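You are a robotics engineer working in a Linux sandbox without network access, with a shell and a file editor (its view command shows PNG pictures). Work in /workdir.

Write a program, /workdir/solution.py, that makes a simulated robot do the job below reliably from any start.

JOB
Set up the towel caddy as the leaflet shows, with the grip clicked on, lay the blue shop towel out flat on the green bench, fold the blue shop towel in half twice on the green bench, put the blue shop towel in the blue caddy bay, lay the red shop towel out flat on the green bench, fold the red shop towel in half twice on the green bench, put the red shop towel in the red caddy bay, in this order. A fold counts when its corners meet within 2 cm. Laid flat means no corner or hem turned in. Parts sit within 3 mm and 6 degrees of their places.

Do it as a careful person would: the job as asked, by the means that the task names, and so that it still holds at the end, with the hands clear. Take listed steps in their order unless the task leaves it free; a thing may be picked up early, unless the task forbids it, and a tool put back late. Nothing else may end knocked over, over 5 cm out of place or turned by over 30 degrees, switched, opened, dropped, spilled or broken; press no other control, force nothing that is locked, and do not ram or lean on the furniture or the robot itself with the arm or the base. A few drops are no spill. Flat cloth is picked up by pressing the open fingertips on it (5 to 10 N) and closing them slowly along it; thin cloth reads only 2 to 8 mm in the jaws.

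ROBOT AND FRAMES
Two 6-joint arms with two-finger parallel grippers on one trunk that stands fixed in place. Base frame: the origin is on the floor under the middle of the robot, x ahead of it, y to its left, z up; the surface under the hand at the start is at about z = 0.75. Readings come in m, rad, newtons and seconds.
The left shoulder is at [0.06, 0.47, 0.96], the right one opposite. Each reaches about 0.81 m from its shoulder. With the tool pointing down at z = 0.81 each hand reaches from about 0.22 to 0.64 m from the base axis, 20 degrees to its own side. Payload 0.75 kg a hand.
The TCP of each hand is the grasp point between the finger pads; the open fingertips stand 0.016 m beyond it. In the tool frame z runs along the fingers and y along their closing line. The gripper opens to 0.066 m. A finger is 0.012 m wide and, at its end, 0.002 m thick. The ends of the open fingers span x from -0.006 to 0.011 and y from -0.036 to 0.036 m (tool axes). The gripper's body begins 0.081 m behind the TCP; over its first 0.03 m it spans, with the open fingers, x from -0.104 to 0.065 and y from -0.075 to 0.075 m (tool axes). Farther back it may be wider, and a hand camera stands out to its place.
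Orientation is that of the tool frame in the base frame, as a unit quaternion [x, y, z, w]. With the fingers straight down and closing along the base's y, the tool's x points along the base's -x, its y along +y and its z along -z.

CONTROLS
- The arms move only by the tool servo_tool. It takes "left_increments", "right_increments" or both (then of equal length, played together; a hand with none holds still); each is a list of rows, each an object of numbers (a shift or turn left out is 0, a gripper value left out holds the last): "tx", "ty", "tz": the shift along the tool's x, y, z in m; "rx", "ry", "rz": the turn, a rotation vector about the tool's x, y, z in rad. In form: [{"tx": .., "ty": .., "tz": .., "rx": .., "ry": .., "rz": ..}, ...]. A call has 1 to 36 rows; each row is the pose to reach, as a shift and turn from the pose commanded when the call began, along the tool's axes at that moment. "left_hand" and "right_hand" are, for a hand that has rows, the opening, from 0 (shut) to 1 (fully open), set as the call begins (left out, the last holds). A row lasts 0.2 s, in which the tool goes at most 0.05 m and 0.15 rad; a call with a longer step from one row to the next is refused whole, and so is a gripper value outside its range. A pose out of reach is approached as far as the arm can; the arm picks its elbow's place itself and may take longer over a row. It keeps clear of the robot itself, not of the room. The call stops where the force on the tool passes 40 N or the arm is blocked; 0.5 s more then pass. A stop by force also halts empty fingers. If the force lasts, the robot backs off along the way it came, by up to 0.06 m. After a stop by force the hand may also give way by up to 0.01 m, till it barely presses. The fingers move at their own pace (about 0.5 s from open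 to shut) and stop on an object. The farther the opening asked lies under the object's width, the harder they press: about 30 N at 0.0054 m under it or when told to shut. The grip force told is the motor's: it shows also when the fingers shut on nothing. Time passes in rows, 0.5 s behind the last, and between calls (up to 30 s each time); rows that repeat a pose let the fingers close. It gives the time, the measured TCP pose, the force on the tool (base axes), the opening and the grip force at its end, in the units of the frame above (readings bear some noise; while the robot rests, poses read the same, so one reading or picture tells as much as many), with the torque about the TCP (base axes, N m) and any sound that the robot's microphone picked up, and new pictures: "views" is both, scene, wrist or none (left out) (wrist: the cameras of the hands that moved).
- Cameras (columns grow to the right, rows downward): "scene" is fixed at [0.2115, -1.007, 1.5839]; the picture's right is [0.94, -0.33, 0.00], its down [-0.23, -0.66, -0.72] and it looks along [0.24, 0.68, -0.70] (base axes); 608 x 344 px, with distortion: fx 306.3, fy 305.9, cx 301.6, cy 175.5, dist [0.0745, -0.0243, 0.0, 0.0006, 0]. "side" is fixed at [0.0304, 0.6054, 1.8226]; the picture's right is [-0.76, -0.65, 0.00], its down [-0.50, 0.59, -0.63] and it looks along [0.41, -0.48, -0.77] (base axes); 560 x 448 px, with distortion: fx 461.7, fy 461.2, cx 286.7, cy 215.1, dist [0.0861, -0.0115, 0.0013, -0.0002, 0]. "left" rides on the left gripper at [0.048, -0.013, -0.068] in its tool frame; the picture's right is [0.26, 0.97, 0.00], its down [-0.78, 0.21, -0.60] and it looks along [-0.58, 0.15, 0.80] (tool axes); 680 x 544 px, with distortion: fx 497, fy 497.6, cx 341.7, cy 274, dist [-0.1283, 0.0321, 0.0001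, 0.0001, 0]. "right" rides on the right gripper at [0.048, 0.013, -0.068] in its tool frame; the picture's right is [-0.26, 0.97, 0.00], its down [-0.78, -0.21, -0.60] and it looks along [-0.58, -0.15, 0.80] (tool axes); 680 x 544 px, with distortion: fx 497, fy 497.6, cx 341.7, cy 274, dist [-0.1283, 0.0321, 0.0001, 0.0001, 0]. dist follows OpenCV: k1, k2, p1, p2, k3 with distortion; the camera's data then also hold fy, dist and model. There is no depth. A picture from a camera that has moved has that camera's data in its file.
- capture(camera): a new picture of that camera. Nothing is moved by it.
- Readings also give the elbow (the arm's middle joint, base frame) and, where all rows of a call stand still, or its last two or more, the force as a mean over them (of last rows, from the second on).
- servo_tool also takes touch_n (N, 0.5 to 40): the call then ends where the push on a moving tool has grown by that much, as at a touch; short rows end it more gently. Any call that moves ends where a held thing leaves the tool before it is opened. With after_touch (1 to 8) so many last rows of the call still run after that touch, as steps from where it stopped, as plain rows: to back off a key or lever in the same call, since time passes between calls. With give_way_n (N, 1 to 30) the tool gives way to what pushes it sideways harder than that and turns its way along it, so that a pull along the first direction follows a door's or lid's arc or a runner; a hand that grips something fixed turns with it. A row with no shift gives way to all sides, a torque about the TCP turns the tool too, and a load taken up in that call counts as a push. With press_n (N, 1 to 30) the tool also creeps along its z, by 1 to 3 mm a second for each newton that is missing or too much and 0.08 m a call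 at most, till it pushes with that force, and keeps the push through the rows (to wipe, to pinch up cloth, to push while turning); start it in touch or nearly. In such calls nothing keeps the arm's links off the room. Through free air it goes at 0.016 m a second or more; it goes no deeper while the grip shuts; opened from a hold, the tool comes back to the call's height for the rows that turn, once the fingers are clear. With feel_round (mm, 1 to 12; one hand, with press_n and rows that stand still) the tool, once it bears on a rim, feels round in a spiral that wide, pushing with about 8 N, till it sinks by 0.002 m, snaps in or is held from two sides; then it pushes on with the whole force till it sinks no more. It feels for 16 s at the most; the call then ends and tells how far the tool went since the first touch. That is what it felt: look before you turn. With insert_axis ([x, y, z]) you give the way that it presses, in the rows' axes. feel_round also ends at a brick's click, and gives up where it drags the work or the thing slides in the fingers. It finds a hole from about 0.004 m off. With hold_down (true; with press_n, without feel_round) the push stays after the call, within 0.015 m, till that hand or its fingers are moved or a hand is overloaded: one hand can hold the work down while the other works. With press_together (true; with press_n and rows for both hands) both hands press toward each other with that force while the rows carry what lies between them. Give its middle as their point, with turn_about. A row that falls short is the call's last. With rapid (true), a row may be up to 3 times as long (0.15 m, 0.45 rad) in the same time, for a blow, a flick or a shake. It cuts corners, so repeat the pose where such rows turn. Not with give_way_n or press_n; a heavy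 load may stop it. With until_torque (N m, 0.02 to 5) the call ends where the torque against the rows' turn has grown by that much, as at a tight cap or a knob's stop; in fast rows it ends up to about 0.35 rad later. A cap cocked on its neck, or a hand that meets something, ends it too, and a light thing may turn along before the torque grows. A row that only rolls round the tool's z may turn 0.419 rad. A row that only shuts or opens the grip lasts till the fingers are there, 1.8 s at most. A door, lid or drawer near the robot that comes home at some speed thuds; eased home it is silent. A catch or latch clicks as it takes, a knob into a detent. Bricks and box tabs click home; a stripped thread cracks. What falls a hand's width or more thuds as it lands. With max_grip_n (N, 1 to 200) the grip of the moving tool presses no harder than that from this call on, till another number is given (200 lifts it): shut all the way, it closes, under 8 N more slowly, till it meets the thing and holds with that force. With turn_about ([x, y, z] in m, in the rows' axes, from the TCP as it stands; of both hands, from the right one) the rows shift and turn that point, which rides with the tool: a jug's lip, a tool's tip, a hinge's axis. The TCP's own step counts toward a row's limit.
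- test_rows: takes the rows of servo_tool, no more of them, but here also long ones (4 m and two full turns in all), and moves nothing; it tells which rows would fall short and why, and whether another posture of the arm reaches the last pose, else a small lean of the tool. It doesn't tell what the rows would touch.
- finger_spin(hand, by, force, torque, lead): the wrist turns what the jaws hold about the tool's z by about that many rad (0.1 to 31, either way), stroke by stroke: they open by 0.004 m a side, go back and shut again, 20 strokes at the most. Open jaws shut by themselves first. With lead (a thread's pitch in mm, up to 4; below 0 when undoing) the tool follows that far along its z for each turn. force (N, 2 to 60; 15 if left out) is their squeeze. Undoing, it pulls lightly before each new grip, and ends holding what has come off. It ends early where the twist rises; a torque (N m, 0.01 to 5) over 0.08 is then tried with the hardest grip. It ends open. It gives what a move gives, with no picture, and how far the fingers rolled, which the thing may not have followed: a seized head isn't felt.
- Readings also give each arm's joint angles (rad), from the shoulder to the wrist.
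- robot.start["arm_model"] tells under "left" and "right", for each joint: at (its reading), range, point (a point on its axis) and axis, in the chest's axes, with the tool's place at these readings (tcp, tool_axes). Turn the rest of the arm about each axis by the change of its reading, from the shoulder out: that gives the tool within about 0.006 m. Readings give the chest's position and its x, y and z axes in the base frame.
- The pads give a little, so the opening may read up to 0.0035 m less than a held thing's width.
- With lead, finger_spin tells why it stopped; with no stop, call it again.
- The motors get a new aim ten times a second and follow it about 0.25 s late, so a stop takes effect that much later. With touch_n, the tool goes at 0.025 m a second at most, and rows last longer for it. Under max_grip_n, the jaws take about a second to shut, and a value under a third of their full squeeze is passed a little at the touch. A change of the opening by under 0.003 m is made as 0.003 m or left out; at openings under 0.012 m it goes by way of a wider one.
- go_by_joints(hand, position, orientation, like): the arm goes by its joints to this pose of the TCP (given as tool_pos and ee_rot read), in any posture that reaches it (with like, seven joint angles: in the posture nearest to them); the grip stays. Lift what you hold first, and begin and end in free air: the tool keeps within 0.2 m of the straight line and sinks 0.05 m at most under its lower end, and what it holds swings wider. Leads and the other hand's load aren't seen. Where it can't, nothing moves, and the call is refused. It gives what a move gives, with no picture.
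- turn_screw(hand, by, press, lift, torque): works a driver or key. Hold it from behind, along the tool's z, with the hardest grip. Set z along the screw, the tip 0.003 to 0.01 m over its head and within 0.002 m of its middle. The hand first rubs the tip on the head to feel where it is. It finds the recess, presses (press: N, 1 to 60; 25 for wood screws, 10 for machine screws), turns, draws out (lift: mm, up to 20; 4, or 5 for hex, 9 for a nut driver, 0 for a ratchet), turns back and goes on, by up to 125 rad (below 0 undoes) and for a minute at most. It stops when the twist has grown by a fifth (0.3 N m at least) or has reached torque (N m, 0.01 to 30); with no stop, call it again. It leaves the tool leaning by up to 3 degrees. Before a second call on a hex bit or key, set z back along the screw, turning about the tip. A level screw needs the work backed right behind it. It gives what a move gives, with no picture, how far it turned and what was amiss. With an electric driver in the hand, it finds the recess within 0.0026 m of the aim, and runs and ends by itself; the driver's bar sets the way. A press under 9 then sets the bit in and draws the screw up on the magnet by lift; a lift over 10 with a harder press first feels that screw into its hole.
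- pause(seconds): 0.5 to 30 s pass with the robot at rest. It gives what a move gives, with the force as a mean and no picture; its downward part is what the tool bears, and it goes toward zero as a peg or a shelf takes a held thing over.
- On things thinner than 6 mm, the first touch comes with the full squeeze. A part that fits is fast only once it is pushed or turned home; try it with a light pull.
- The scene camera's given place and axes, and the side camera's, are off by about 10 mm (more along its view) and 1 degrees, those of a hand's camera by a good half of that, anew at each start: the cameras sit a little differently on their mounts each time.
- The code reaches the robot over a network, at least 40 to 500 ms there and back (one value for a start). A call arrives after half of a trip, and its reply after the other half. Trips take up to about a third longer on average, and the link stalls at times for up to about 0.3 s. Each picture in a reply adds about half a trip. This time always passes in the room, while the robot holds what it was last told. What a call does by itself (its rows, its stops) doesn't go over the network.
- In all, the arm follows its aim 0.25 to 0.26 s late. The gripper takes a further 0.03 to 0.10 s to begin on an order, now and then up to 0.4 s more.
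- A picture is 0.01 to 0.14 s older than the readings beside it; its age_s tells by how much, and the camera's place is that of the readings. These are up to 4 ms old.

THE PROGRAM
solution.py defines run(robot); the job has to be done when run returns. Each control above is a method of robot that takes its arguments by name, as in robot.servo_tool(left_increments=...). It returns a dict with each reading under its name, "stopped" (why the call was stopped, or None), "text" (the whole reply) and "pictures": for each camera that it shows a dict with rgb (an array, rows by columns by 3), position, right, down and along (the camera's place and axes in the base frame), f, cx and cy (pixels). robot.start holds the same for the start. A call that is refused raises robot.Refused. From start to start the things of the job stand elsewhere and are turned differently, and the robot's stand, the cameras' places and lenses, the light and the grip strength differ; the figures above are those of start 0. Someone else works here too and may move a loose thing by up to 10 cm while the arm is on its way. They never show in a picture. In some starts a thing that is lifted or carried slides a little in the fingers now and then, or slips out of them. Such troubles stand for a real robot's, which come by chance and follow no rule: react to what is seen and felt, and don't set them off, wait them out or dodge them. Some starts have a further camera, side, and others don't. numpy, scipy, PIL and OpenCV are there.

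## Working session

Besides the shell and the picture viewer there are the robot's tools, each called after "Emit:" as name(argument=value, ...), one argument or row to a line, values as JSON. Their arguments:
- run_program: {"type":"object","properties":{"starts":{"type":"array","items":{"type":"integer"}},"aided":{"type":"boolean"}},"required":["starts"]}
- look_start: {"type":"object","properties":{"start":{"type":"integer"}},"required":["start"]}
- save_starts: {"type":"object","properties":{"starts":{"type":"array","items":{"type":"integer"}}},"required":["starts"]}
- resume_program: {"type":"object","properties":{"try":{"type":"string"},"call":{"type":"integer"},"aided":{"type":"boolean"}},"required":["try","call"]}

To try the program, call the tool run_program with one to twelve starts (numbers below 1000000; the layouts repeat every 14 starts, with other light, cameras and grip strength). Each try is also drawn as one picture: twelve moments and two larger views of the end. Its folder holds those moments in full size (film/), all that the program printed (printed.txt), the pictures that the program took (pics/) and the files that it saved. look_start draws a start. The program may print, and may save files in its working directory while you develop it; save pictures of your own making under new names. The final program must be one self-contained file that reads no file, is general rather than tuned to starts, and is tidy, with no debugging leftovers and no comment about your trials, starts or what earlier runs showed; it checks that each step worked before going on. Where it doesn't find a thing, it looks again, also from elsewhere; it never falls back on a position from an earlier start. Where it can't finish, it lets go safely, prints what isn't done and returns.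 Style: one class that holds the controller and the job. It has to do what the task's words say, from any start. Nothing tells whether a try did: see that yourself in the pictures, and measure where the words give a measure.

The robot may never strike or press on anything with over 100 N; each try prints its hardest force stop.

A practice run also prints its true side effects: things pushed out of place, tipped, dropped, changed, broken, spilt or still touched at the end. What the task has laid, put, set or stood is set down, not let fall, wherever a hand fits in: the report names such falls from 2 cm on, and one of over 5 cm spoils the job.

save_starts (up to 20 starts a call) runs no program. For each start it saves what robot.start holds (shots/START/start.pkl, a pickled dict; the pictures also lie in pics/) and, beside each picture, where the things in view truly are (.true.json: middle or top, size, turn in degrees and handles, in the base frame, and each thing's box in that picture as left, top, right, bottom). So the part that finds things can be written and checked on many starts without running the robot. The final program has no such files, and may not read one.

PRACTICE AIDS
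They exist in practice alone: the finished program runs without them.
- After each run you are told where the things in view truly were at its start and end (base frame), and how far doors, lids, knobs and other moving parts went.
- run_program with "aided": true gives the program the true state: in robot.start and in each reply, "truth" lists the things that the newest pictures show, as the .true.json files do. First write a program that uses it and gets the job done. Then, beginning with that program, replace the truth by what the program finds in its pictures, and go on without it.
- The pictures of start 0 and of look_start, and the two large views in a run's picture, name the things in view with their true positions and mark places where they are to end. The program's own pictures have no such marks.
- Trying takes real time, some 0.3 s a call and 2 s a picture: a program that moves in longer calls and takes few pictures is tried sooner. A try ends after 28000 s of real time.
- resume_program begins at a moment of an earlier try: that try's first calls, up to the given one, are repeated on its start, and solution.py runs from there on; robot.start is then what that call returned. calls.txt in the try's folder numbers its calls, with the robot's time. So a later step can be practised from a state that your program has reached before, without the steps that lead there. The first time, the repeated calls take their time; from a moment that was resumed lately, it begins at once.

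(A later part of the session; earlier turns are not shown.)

```bash
cd /workdir && cat exp2.py && cat devrun.py
```

```text
from devrun import *
class Exp(Dev):
    def true_corners(s,c): return np.array(s.true(c+' shop towel')['own_corners'])
    def corner(s,towel,i):
        C=s.true_corners(towel.colour); K=s.corners_of(towel)
        k=min(K,key=lambda k:np.linalg.norm((k.point-C[i])[:2])); s.log('corner',i,'rank',[j for j,x in enumerate(K) if x is k],'doubt',k.doubt,'off',((k.point-C[i])*1000).round()); return k
    @staticmethod
    def press_point(k): return k.point+.009*unit(k.ahead+k.behind)
    def tow_one(s,towel,k,stops,hand='left'):
        """stops: function of (p,out) -> list of points"""
        p=s.press_point(k); out=-unit(k.ahead+k.behind); pts=[p]+stops(p,out); best=None
        for d in (0,.5,-.5,1,-1,1.5,-1.5,2,-2):
            along=heading(bearing(-out)+d); P=s.plan_tow({hand:[(q,along) for q in pts]})
            if P and np.abs(np.diff([s.posture(hand,x)[5] for x in P[hand]])).max()<1.5 and (best is None or len(P[hand])>len(best[hand])): best=P
            if best and len(best[hand])==len(pts): break
        s.log('tow_one',d,best and len(best[hand]),len(pts)); return s.tow(towel,best) if best else towel
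    def stretch(s,towel,pair):
        first,second=[s.corner(towel,i) for i in pair]
        way=1 if np.cross(second.point-first.point,UP)[0]>0 else -1
        L,R=[s.press_point(k) for k in ((second,first) if way>0 else (first,second))]
        x=.49 if way>0 else .29; routes={h:[] for h in HANDS}
        for f in np.linspace(0,1,5):
            l=L+f*(at((x,WORK[1]+.127),0)-L); rr=R+f*(at((x,WORK[1]-.127),0)-R)
            routes['left'].append((l,unit(rr-l))); routes['right'].append((rr,unit(l-rr)))
        P=s.plan_tow(routes); s.log('stretch',pair,way,P and len(P['left']))
        return (s.tow(towel,P),True) if P else (towel,False)
    def take(s,towel,pair):
        first,second=[s.corner(towel,i) for i in pair]
        way=1 if np.cross(second.point-first.point,UP)[0]>0 else -1
        ends=sorted([s.hem_at(first,1,second.point),s.hem_at(second,-1,first.point)],key=lambda e:-e[0][1])
        grips=s.plan_grips(dict(zip(HANDS,ends)),.2)
        if s.pinch(towel,grips,.032): s.lay_out(HANDS,way)
        s.let_go(HANDS); return s.find_towel(towel.colour,WORK)
    def do_fold(s,towel,folds):
        for _ in range(3):
            a=towel.area; towel=s.fold(towel,folds)
            if towel.area<.8*a: break
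        s.log('RESULT',folds+1,s.gaps(towel.colour,folds+1)); s.mark(f'{towel.colour}_fold{folds+1}')
        return towel
    def gaps(s,c,n):
        C=s.true_corners(c)*1000; D=lambda a,b,k:round(np.linalg.norm((C[a]-C[b])[:k]))
        if n==1: return min([[(D(a,b,2),D(a,b,3)) for a,b in P] for P in (((0,1),(2,3)),((0,3),(1,2)))])
        return [max(D(a,b,k) for a in range(4) for b in range(4)) for k in (2,3)]
import sys,pickle,time,os; sys.path.insert(0,'/workdir')
from job import *
del run
import job
np.set_printoptions(linewidth=200,suppress=True,precision=4,legacy='1.25')
r=np.radians
SKIP=('left_','right_','chest','time_s','stops so','left joints allow','right joints allow')
class Counting:
    """robot proxy that counts calls"""
    def __init__(s,robot,n=0): s._r=robot; s.n=n; s.start=robot.start; s.Refused=robot.Refused; s.truth=None; s.t=0
    def __getattr__(s,k):
        f=getattr(s._r,k)
        def g(*a,**kw):
            s.n+=1; o=f(*a,**kw)
            if o.get('truth'): s.truth=o['truth']
            s.t=o.get('time_s',s.t)
            odd=[l[:400] for l in o.get('text','').split('\n') if l and not l.startswith(SKIP)]
            if odd and k not in ('capture','test_rows'): print(f'[{s.n}] TEXT',odd,file=open('log.txt','a'))
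            return o
        return g
def tidy(x):
    if isinstance(x,np.ndarray): return tidy(x.tolist())
    if isinstance(x,(list,tuple)): return [tidy(y) for y in x]
    if isinstance(x,dict): return {k:tidy(y) for k,y in x.items()}
    if isinstance(x,(float,np.floating)): return float(f'{x:.3g}') if abs(x)<1 and abs(x)>=5e-4 else round(float(x),1)
    return x
class Dev(TowelJob):
    def log(s,*a):
        with open('log.txt','a') as f: print(f'[{s.robot.n} {s.robot.t:.0f}s]',*map(tidy,a),file=f)
    def save(s,name):
        d={k:v for k,v in s.__dict__.items() if k not in ('robot','state')}
        pickle.dump((d,s.robot.n),open(name+'.pkl','wb')); s.log('saved',name,'call',s.robot.n,time.strftime('%H:%M:%S'))
    @classmethod
    def load(c,robot,f):
        d,n=pickle.load(open(f,'rb')); s=c.__new__(c); s.chance=np.random.default_rng(0); s.__dict__.update(d); s.robot=Counting(robot,n); s.state=robot.start; return s
    def follow(s,paths,*a,**k):
        o=super().follow(paths,*a,**k)
        m={h:gap(p[-1],s.pose(h)) for h,p in paths.items()}
        if o or any(np.abs(x[:3]).max()>.005 for x in m.values()): s.log('MISS',o,{h:(x[:3]*1000).round().tolist() for h,x in m.items()})
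        return o
    def rel(s,pose):
        p=compose(invert(s.caddy),pose); return (p[0]*1000).round(1).tolist(),np.degrees(turn_of(p[1])).round(1).tolist()
    def txt(s): return txt(s)
    def seen(s,towel,views):
        t=s.robot.truth and s.true(towel.colour+' shop towel'); q=s.quad_of(towel)
        s.log('SEEN',towel.colour,'area',towel.area/SIDE**2,'sides',(q.sides*1000).round().astype(int),'blur',q.blurs.round(1),'doubt',[round(c.doubt,1) for c in s.corners_of(towel)[:5]],
              'TRUE',t and ((np.array(t['own_corners'])*1000-[0,0,750]).round().astype(int),t['lies_open'],t['top_z'],'maxd',round(1000*max(np.linalg.norm(np.subtract(a,b)) for a in t['own_corners'] for b in t['own_corners']))))
        cv2.imwrite(f'o_{s.robot.n:03d}.png',draw_towel(s,towel,views,t)); return towel
    def truth(s,tag):
        if not s.robot.truth: return
        s.robot.capture(camera='side' if s.has_side else 'scene')
        c=getattr(s,'colour','blue'); t=s.true(c+' shop towel')
        if t:
            C=np.array(t['own_corners'])*1000-[0,0,750]
            s.log('TRUE',tag,C.round().astype(int),t['lies_open'],t['top_z'],'maxd',round(max(np.linalg.norm(a-b) for a in C for b in C)))
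    has_side=False
    def find_towel(s,c,*a): s.colour=c; return super().find_towel(c,*a)
    def mark(s,part): s.save(getattr(part,'name',part).replace(' ','_'))
    def look(s,hand):
        v=super().look(hand); os.makedirs('views',exist_ok=True)
        pickle.dump((strip(v),s.caddy,getattr(s,'held',None),s.robot.truth),open(f'views/{s.robot.n:03d}.pkl','wb')); return v
    def true(s,name):
        T=s.robot.truth; T=T['things'] if isinstance(T,dict) else T
        for t in T:
            if t['name']==name: return t
import traceback
def guarded(f):
    def run(robot):
        try: f(robot)
        except Exception:
            open('log.txt','a').write(traceback.format_exc()); print('FAILED see log')
    return run
def tw(s,c='blue',cam='side'):
    o=s.robot.capture(camera=cam); t=s.true(c+' shop towel')
    s.log(c,t and (t['own_corners'],t['lies_open'],t['top_z'])); return t
def tip_pose(point,R,h=0.0):
    return (at(point,h)-R@[0.0039,0,0.0155],R)
def pinch(s,grips,opening=0.5,force=7,**kw):
    s.move({h:(p[0]+0.03*UP,p[1]) for h,p in grips.items()},grip={h:opening for h in grips})
    paths={h:[(p[0]+z*UP,p[1]) for z in (0.018,0.008,0.002,0,0,0,0)] for h,p in grips.items()}
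    s.follow(paths,forces={h:np.outer([0,0,0,.4,.8,1,1],-force*UP) for h in grips})
    for h in grips: s.log(h,'pressed',gap(grips[h],s.pose(h))*1000,s.state[h+'_contact_force'])
    s.hold(list(grips),1,grip={h:0 for h in grips},**kw)
    for h in grips: s.log(h,'shut',gap(grips[h],s.pose(h))*1000,s.width(h),s.state[h+'_gripper_force'])
def ortho(views,centre,half=0.24,step=0.0008,h=0.001):
    G=grid(np.array(centre[:2])-half,np.array(centre[:2])+half,step,h); acc=0; w=0
    for v in views:
        px=pixels_of(v,G); m=(sample(v.masks['seen'],px)>0.99)*(1.0 if v is views[0] else 1e-3)+1e-7; acc=acc+sample(v.rgb,px)*m[...,None]; w=w+m
    return np.ascontiguousarray(np.clip(acc/w[...,None],0,255).astype(np.uint8)[::-1,::-1,::-1])
def snap(s,hand,centre,c='blue',d=0.42,half=0.24,two=False):
    centre=at(centre,0); V=[]
    for spin in (3,-1.5 if hand=='right' else 1.5)[:1+two]:
        s.jump(hand,s.vantage(hand,centre,d,(0,0),spin)); V.append(s.look(hand))
    step=half/300; im=ortho(V,centre,half,step); t=s.robot.truth and s.true(c+' shop towel')
    if t:
        s.log(c,t['own_corners'],t['lies_open'],t['top_z'])
        for k,p in enumerate(t['own_corners']):
            u=(int((centre[1]+half-p[1])/step),int((centre[0]+half-p[0])/step)); cv2.circle(im,u,3,(0,255,255),1); cv2.putText(im,str(k),(u[0]+6,u[1]),0,0.4,(0,255,255))
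    cv2.imwrite(f'o_{s.robot.n:03d}.png',im); return t
def corners(s,c='blue'):
    C=np.array(s.true(c+' shop towel')['own_corners']); C[:,2]=.75; return C
def two(x,z,half,yc=0.0,lean=0,pitch=10):
    """both hands holding a hem along y, closing along x; lean>0: fingers point to +x. x,z are of the fingertips"""
    out={}
    for h,sd in (('left',1),('right',-1)):
        R=turn([0,-r(lean),0])@hand_down(-sd*np.pi/2,r(pitch)); out[h]=tip_pose([x,yc+sd*half],R,z)
    return out
def seq(*L): return {h:[l[h] for l in L] for h in L[0]}
def hemgrips(A,B,inward,inset=0.016,w=0.03,out=0.004,pitch=10):
    """A left corner, B right corner"""
    G={}; e=unit(B-A); n=np.cross(UP,e); n*=np.sign(n@inward)
    for h,P,d in (('left',A,e),('right',B,-e)):
        G[h]=tip_pose(P+d*inset+n*(w/2-out),hand_down(bearing(d),r(pitch)))
    return G
def scoop(s,h,edge_pt,n,R0,w=0.036,out=0.008,tilt=0,force=4,steps=4,still=1.0,log=True):
    """edge_pt on the hem, n inward. R0 vertical hand with tool y along +-n. tilt>0: fingers point inward."""
    R=turn(np.cross(n,UP)*r(tilt))@R0; y=R[:,1]*np.sign(R[:,1]@n)
    def at_width(wk):
        outer=at(edge_pt,0)+n*(-out+(w-wk)*(0.5+0.5*still)*np.cos(r(tilt)))
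        return (outer+y*wk/2-R@[.0039,0,.0155]+UP*.002*np.sin(r(tilt)),R)
    P=at_width(w); s.jump(h,(P[0]+.08*UP,R)); s.move({h:(P[0]+0.03*UP,R)},grip={h:w/JAW})
    s.follow({h:[(P[0]+z*UP,R) for z in (0.018,0.008,0.002,0,0,0)]},forces={h:np.outer([0,0,0,.4,.8,1],-force*UP)})
    s.log('pressed',gap(P,s.pose(h))[:3]*1000)
    if log: s.look(h)
    for wk in np.linspace(w,0.006,steps+1)[1:]:
        P=at_width(wk); s.follow({h:[P]},forces={h:-force*UP},grip={h:wk/JAW if wk>.0061 else 0},max_grip_n=30)
        if log and wk<w*.6 and wk>.0061: s.look(h)
    s.log('shut',gap(P,s.pose(h))[:3]*1000,s.width(h),s.state[h+'_gripper_force'])
    if log: s.look(h)
    return P
def tip_of(P): return P[0]+P[1]@[.0039,0,.0155]
def arc(P,d,D,lean=0,end=.008,pitch=0):
    out=[]
    for f,hh in ((.1,.11),(.3,.29),(.5,.40),(.7,.31),(.87,.16),(.97,.05),(1,0)):
        R=turn(np.cross(UP,d)*r(lean)*max(0,2*f-1))@P[1]@turn([0,-r(pitch)*min(1,2*f),0])
        out.append(tip_pose(tip_of(P)+d*D*f,R,hh*D+end*f))
    return out
def aim(s,hand,target,d,az,tilt,spin0=None):
    """tool pose whose camera looks at target from distance d, looking toward bearing az, tilt from vertical"""
    arm=s.arms[hand]; best=None
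    for spin in sorted(np.arange(-3.1,3.15,.15),key=lambda a:abs(wrap(a-(spin0 or 0)))):
        R=turn(-tilt*heading(az+np.pi/2))@turn([0,0,az+spin+np.pi/2])@np.diag([1.,-1,-1])
        P=compose((target-d*R[:,2],R),invert(arm.mount)); q=s.posture(hand,P,.1)
        body=P[0]+np.array(list(itertools.product((-.105,.07),(-.075,.075),(-.081,-.14))))@P[1].T
        tips=P[0]+np.array([[0,.036,.016],[0,-.036,.016]])@P[1].T
        if q is not None and s.clear_of_room(P) and body[:,2].min()>.835 and tips[:,2].min()>.80 and P[0][0]>.2: return P
def strip(v):
    import copy; w=copy.copy(v); w.rgb=np.clip(v.rgb,0,255).astype(np.uint8); w.masks={'seen':v.masks['seen']>0}; return w
def txt(s): return [l[:200] for l in s.state['text'].split('\n') if l and not l.startswith(SKIP)]
def cp(s,u,v,z,yaw=0,pitch=0):
    R=hand_down(r(yaw),r(pitch)); return compose(s.caddy,(np.array([u,v,z])/1000-R@[.0039,0,.0155],R))
def where(s,h='right'): return (tip_of(compose(invert(s.caddy),s.pose(h)))*1000).round(1)
def tr(s,*names):
    s.robot.capture(camera='side')
    for n in names:
        t=s.true(n); c=s.true('towel caddy'); s.log(n,t and ((np.array(t['centre'])-[*c['centre'][:2],.75])@turn([0,0,r(c['yaw']+90)])*1000,t['yaw']-c['yaw'],t['tilt'],t['foot_top_z']),c['centre'],c['yaw'])
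X=np.array([1.,0,0]); Y=np.array([0,1.,0])
def pat(s,h,p,force=8,yaw=0,pitch=0,z=.002):
    P=tip_pose(p,hand_down(r(yaw),r(pitch)),z)
    s.jump(h,raised(P,.07)); s.move({h:raised(P,.03)},grip={h:0})
    s.follow({h:[raised(P,z) for z in (.018,.008,.002,0,0,0,0)]},forces={h:np.outer([0,0,0,.4,.8,1,1],-force*UP)})
    s.log('pat',gap(P,s.pose(h))[:3]*1000); s.move({h:raised(P,.07)})
def cs(s,c='blue'):
    t=tw(s,c); C=np.array(t['own_corners']); return C
def slide(s,h,p0,yaw0,p1,yaw1,force=3,n=14,opening=1.0,z=.002):
    P=tip_pose(p0,hand_down(r(yaw0)),z); Q=tip_pose(p1,hand_down(r(yaw1)),z)
    s.jump(h,raised(P,.07)); s.move({h:raised(P,.03)},grip={h:opening})
    s.follow({h:[raised(P,z) for z in (.018,.008,.002,0,0)]},forces={h:np.outer([0,0,0,.5,1],-force*UP)})
    s.log('down',gap(P,s.pose(h))[:3]*1000)
    s.follow({h:[blend(P,Q,k/n) for k in range(1,n+1)]+[Q]},forces={h:-force*UP})
    s.log('slid',gap(Q,s.pose(h))*1000); s.move({h:raised(Q,.07)})
def low(point,R,h=0.0):
    """tool pose with the fingertips' middle over point and their lowest corner at height h"""
    P=tip_pose(point,R,h); return raised(P,.005*abs(R[2,0]))
def scoop2(s,G,n,w=0.036,out=0.008,tilt=4,force=4,steps=4,jump=True):
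    """G: hand -> (point on hem, R0)"""
    def at_width(h,wk):
        R=turn(np.cross(n,UP)*r(tilt))@G[h][1]
        return low(G[h][0]+n*(-out+w-wk/2),R,wk/2*np.sin(r(tilt)))
    P={h:at_width(h,w) for h in G}
    if jump:
        for h in G: s.jump(h,nudge(P[h],np.r_[0,.03*(1 if h=='left' else -1),.08,0,0,0]))
    s.move({h:raised(P[h],.03) for h in G},grip={h:w/JAW for h in G})
    s.follow({h:[raised(P[h],z) for z in (0.018,0.008,0.002,0,0,0)] for h in G},forces={h:np.outer([0,0,0,.4,.8,1],-force*UP) for h in G})
    s.log('pressed',[gap(P[h],s.pose(h))[:3]*1000 for h in G])
    for wk in np.linspace(w,0.006,steps+1)[1:]:
        P={h:at_width(h,wk) for h in G}; s.follow({h:[P[h]] for h in G},forces={h:-force*UP for h in G},grip={h:wk/JAW if wk>.0061 else 0 for h in G},max_grip_n=30)
    s.hold(list(G),2)
    s.log('shut',[(gap(P[h],s.pose(h))[:3]*1000,s.width(h)) for h in G])
    return P
def arc2(P,T,lean=20,end=.008,shape=((.1,.11),(.3,.29),(.5,.40),(.7,.31),(.87,.16),(.97,.05),(1,0))):
    a=tip_of(P); d=np.r_[(T-a)[:2],0]; D=np.linalg.norm(d)
    return [low(a+d*f,turn(np.cross(UP,d/D)*r(lean)*max(0,2*f-1))@P[1],hh*D+end*f) for f,hh in shape]
def views3(s,c=(.41,-.02),d=.42):
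    V=[]
    for h,L in (('left',(((-.3,.5),2.0),((-.35,-.45),0.5))),('right',(((-.3,-.5),-2.0),))):
        for slant,spin in L:
            P=s.vantage(h,at(c,0),d,slant,spin)
            s.log(h,slant,spin,P is not None and (compose(P,s.arms[h].mount)[0]))
            if P is not None and s.try_jump(h,P): V.append(s.look(h))
        s.park(h)
    return V
def views3(s,c=(.41,-.02),d=.43,h='left',park=True):
    V=[]
    for slant,spin in (((.3,.6),2.5),((-.6,.25),-1.0),((-.1,-.45),1.5)):
        P=s.vantage(h,at(c,0),d,slant,spin)
        s.log(h,slant,spin,P is not None and (compose(P,s.arms[h].mount)[0]-at(c,0)))
        if P is not None and s.try_jump(h,P): V.append(s.look(h))
    if park: s.park(h)
    step=.25/300; im=ortho(V,at(c,0),.25,step); t=tw(s)
    cv2.imwrite(f'o_{s.robot.n:03d}.png',im)
    return V,t
def cpinch(s,G,w=.026,inset=.018,pitch=15,force=6):
    """G: hand->(corner, inward angle)"""
    P={h:low(np.array([*c[:2],0])+inset*heading(a),hand_down(a,r(pitch))) for h,(c,a) in G.items()}
    for h in P: s.jump(h,raised(P[h],.09))
    pinch(s,P,w/JAW,force=force,max_grip_n=30)
    return P
def both(x,z,half,yaw,pitch=10,yc=-.02):
    return {h:tip_pose([x,yc+sd*half],hand_down(-sd*r(yaw),r(pitch)),z) for h,sd in (('left',1),('right',-1))}

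def draw_towel(s,towel,views,t=None,half=.2):
    c=towel.centre; step=half/200; im=ortho(views[::-1],c,half,step); im=np.clip(im*1.25,0,255).astype(np.uint8)
    uv=lambda p:(int(round((c[1]+half-p[1])/step-1)),int(round((c[0]+half-p[0])/step-1)))
    cols=cv2.applyColorMap(np.clip(towel.blur/7*255,0,255).astype(np.uint8)[:,None],cv2.COLORMAP_JET)[:,0]
    for p,q in list(zip(towel.outline,cols))[::5]: cv2.circle(im,uv(p),0,q.tolist(),-1)
    for k in s.corners_of(towel)[:5]:
        if k.doubt<5: u=uv(k.point); cv2.putText(im,f'{k.doubt:.1f}',(u[0]+4,u[1]+14),0,.4,(255,255,255))
    for k,p in enumerate(t['own_corners'] if t else []):
        u=uv(p); cv2.circle(im,u,3,(0,255,255),1); cv2.putText(im,str(k),(u[0]+5,u[1]-3),0,0.35,(0,255,255))
    cv2.putText(im,f'{c[0]:.2f},{c[1]:.2f}'+(f' {t["lies_open"]}' if t else ''),(5,392),0,.4,(255,255,255))
    return im
def tc(s,c='blue',tag=''):
    s.robot.capture(camera='side' if 'side' in s.robot.start.get('pictures',{'side':1}) or True else 'scene'); t=s.true(c+' shop towel')
    s.log('TRUE',tag,t and ((np.array(t['own_corners'])*1000-[0,0,750]).round().astype(int),t['lies_open'],t['top_z'])); return t and np.array(t['own_corners'])
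def iron(s,grips,inside=.036,reach=.058,tilt=-.03,force=3,steps=5,jump=False):
    def poses(w): return {h:s.hem_pose(g,inside-w/2,w/2*np.sin(abs(tilt)),tilt) for h,g in grips.items()}
    P=poses(.004)
    if jump:
        mid=np.mean([p[0] for p in P.values()],0)
        for h,p in P.items(): s.jump(h,(p[0]+.09*UP+.03*unit(p[0]-mid),p[1]))
    s.move({h:raised(p,.04) for h,p in P.items()},grip=dict.fromkeys(P,0.0))
    s.touch_down(P,force)
    for w in np.linspace(.004,reach,steps+1)[1:]:
        s.follow({h:[p] for h,p in poses(w).items()},forces=dict.fromkeys(P,-force*UP),grip=dict.fromkeys(P,w/JAW))
    s.hold(list(P),1)
    s.log('ironed',[(gap(poses(reach)[h],s.pose(h))[:3]*1000,s.width(h)) for h in P])
    s.move({h:s.pose(h)[0]+.08*UP for h in P},speed=.15)
def midpinch(s,towel,spots,pitch,bite=.030,force=7):
    P={h:fingertips_over(p,hand_down(bearing(a),pitch),.001) for h,(p,a) in spots.items()}
    s.approach(towel,P,bite/JAW); s.touch_down(P,force)
    s.hold(list(P),2,grip=dict.fromkeys(P,0.0),max_grip_n=30)
    s.log('pinched',[(gap(P[h],s.pose(h))[:3]*1000,s.width(h)) for h in P]); return P
DRAPE=[(0.0,.150),(.04,.135),(.09,.11),(.14,.07),(.19,.03),(.23,.006)]
def drape(s,P,start,way,half=None,shape=DRAPE,c='blue'):
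    """P poses; start: middle point where the lay begins; way: unit direction"""
    mid=np.mean([fingertips_of(p) for p in P.values()],0)
    def at_(pt,z): return {h:fingertips_over(at(pt,0)+fingertips_of(p)-mid,p[1],z) for h,p in P.items()}
    s.carry(seq(at_(mid,.06),at_(mid,shape[0][1]),at_(start,shape[0][1])),.12); s.hold(list(P),2); tc(s,c,'hanging')
    s.carry(seq(*[at_(np.array(start)+d*np.array(way),z) for d,z in shape[1:]]),.12); tc(s,c,'laid')
    s.log('width',[s.width(h) for h in P]); s.let_go(list(P)); tc(s,c,'released')
def prep(s):
    n=unit([1,1,0])
    g=SimpleNamespace(point=at((.293,-.134),0),inward=n,along=np.cross(UP,n),pitch=0.0)
    s.park('left')
    iron(s,{'right':g},inside=.045,reach=.064,tilt=-.015,jump=True); s.hold(['right'],grip={'right':1.0})
    towel=s.find_towel('blue',WORK)
    C=s.quad_of(towel).corners; o=np.argsort(C[:,0]); near=C[o[:2]]; far=C[o[2:]]; near=near[np.argsort(-near[:,1])]; far=far[np.argsort(-far[:,1])]
    M=near+unit(far-near)*.137; e=unit(M[1]-M[0])
    P=midpinch(s,towel,{'left':(M[0]+.02*e,e),'right':(M[1]-.02*e,-e)},.2)
    drape(s,P,(.50,-.02),(-1,0),shape=[(0.0,.150),(.035,.135),(.08,.11),(.125,.07),(.17,.03),(.21,.006)])
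    towel=s.find_towel('blue',(.36,-.02)); s.mark('fold1'); return towel
def quad4(s,towel):
    C=s.quad_of(towel).corners; o=np.argsort(C[:,0]); near=C[o[:2]]; far=C[o[2:]]; return near[np.argsort(-near[:,1])],far[np.argsort(-far[:,1])]
def iron2(s,pair,centre,turnby=.6):
    G={}
    for h,p,q in zip(HANDS,pair,pair[::-1]):
        e=unit(q-p); n=np.cross(UP,e); n*=np.sign(n@(centre-p)); inward=unit(n*np.cos(turnby)+e*np.sin(turnby)); along=unit(e-(e@inward)*inward)
        G[h]=SimpleNamespace(point=p+.003*along,inward=inward,along=along,pitch=0.1 if p[0]<.45 else .35)
    iron(s,G,inside=.048,reach=.064,tilt=-.015,jump=True); s.hold(HANDS,grip=dict.fromkeys(HANDS,1.0))
SHALLOW=[(0.0,.142),(.02,.127),(.07,.115),(.12,.10),(.165,.075),(.21,.04),(.245,.006)]
def drape2(s,P,start,way,lean,shape,c='blue'):
    mid=np.mean([fingertips_of(p) for p in P.values()],0); T=turn(lean*np.cross(UP,[*way,0]))
    def at_(pt,z,R): return {h:fingertips_over(at(pt,0)+fingertips_of(p)-mid,R@p[1],z) for h,p in P.items()}
    I=np.eye(3)
    s.carry(seq(at_(mid,.06,I),at_(mid,shape[0][1],I),at_(start,shape[0][1],T)),.12); s.hold(list(P),2); tc(s,c,'hanging')
    s.carry(seq(*[at_(np.array(start)+d*np.array(way),z,T) for d,z in shape[1:]]),.12); tc(s,c,'laid')
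    s.log('width',[s.width(h) for h in P],[s.joints(h) for h in P])
    s.follow({h:[s.arms[h].goal]*3 for h in P},grip=dict.fromkeys(P,.25))
    s.move({h:[s.pose(h)[0]-.05*s.pose(h)[1][:,2],s.pose(h)[0]-.05*s.pose(h)[1][:,2]+.06*UP] for h in P},speed=.12)
    s.hold(list(P),grip=dict.fromkeys(P,1.0)); tc(s,c,'released')
def axis_of(s,towel):
    C=s.quad_of(towel).corners; d=np.roll(C,-1,0)-C; k=np.argmax(np.abs(d[:,1])); a=unit(d[k]-d[k-2]); a=np.cross(a,UP); return C.mean(0),a*np.sign(a[0])
def stow2(s,towel,c='blue',force=7):
    m,a=axis_of(s,towel); s.survey(BAY_VIEWS[c][:1])
    P=midpinch(s,towel,{'right':(at(m,.004),a)},0,bite=.066,force=force); tc(s,c,'pinched'); s.look('right')
    B=lambda z:compose(s.caddy,fingertips_at((LABELS[c],0,z),hand_down(0.0)))
    s.carry({'right':[raised(P['right'],.11),B(.115)]},.1); tc(s,c,'over bay'); s.look('right'); s.log(s.width('right'))
    s.move({'right':B(.04)},.08); s.touch_down({'right':B(.011)},3); tc(s,c,'down')
    for w in (.3,.55,.8,1): s.follow({'right':[B(.011)]},forces={'right':-3*UP},grip={'right':w})
    s.hold(['right'],1); tc(s,c,'spread')
    s.move({'right':B(.12)},.1); s.log('stowed',s.is_stowed(c))
```

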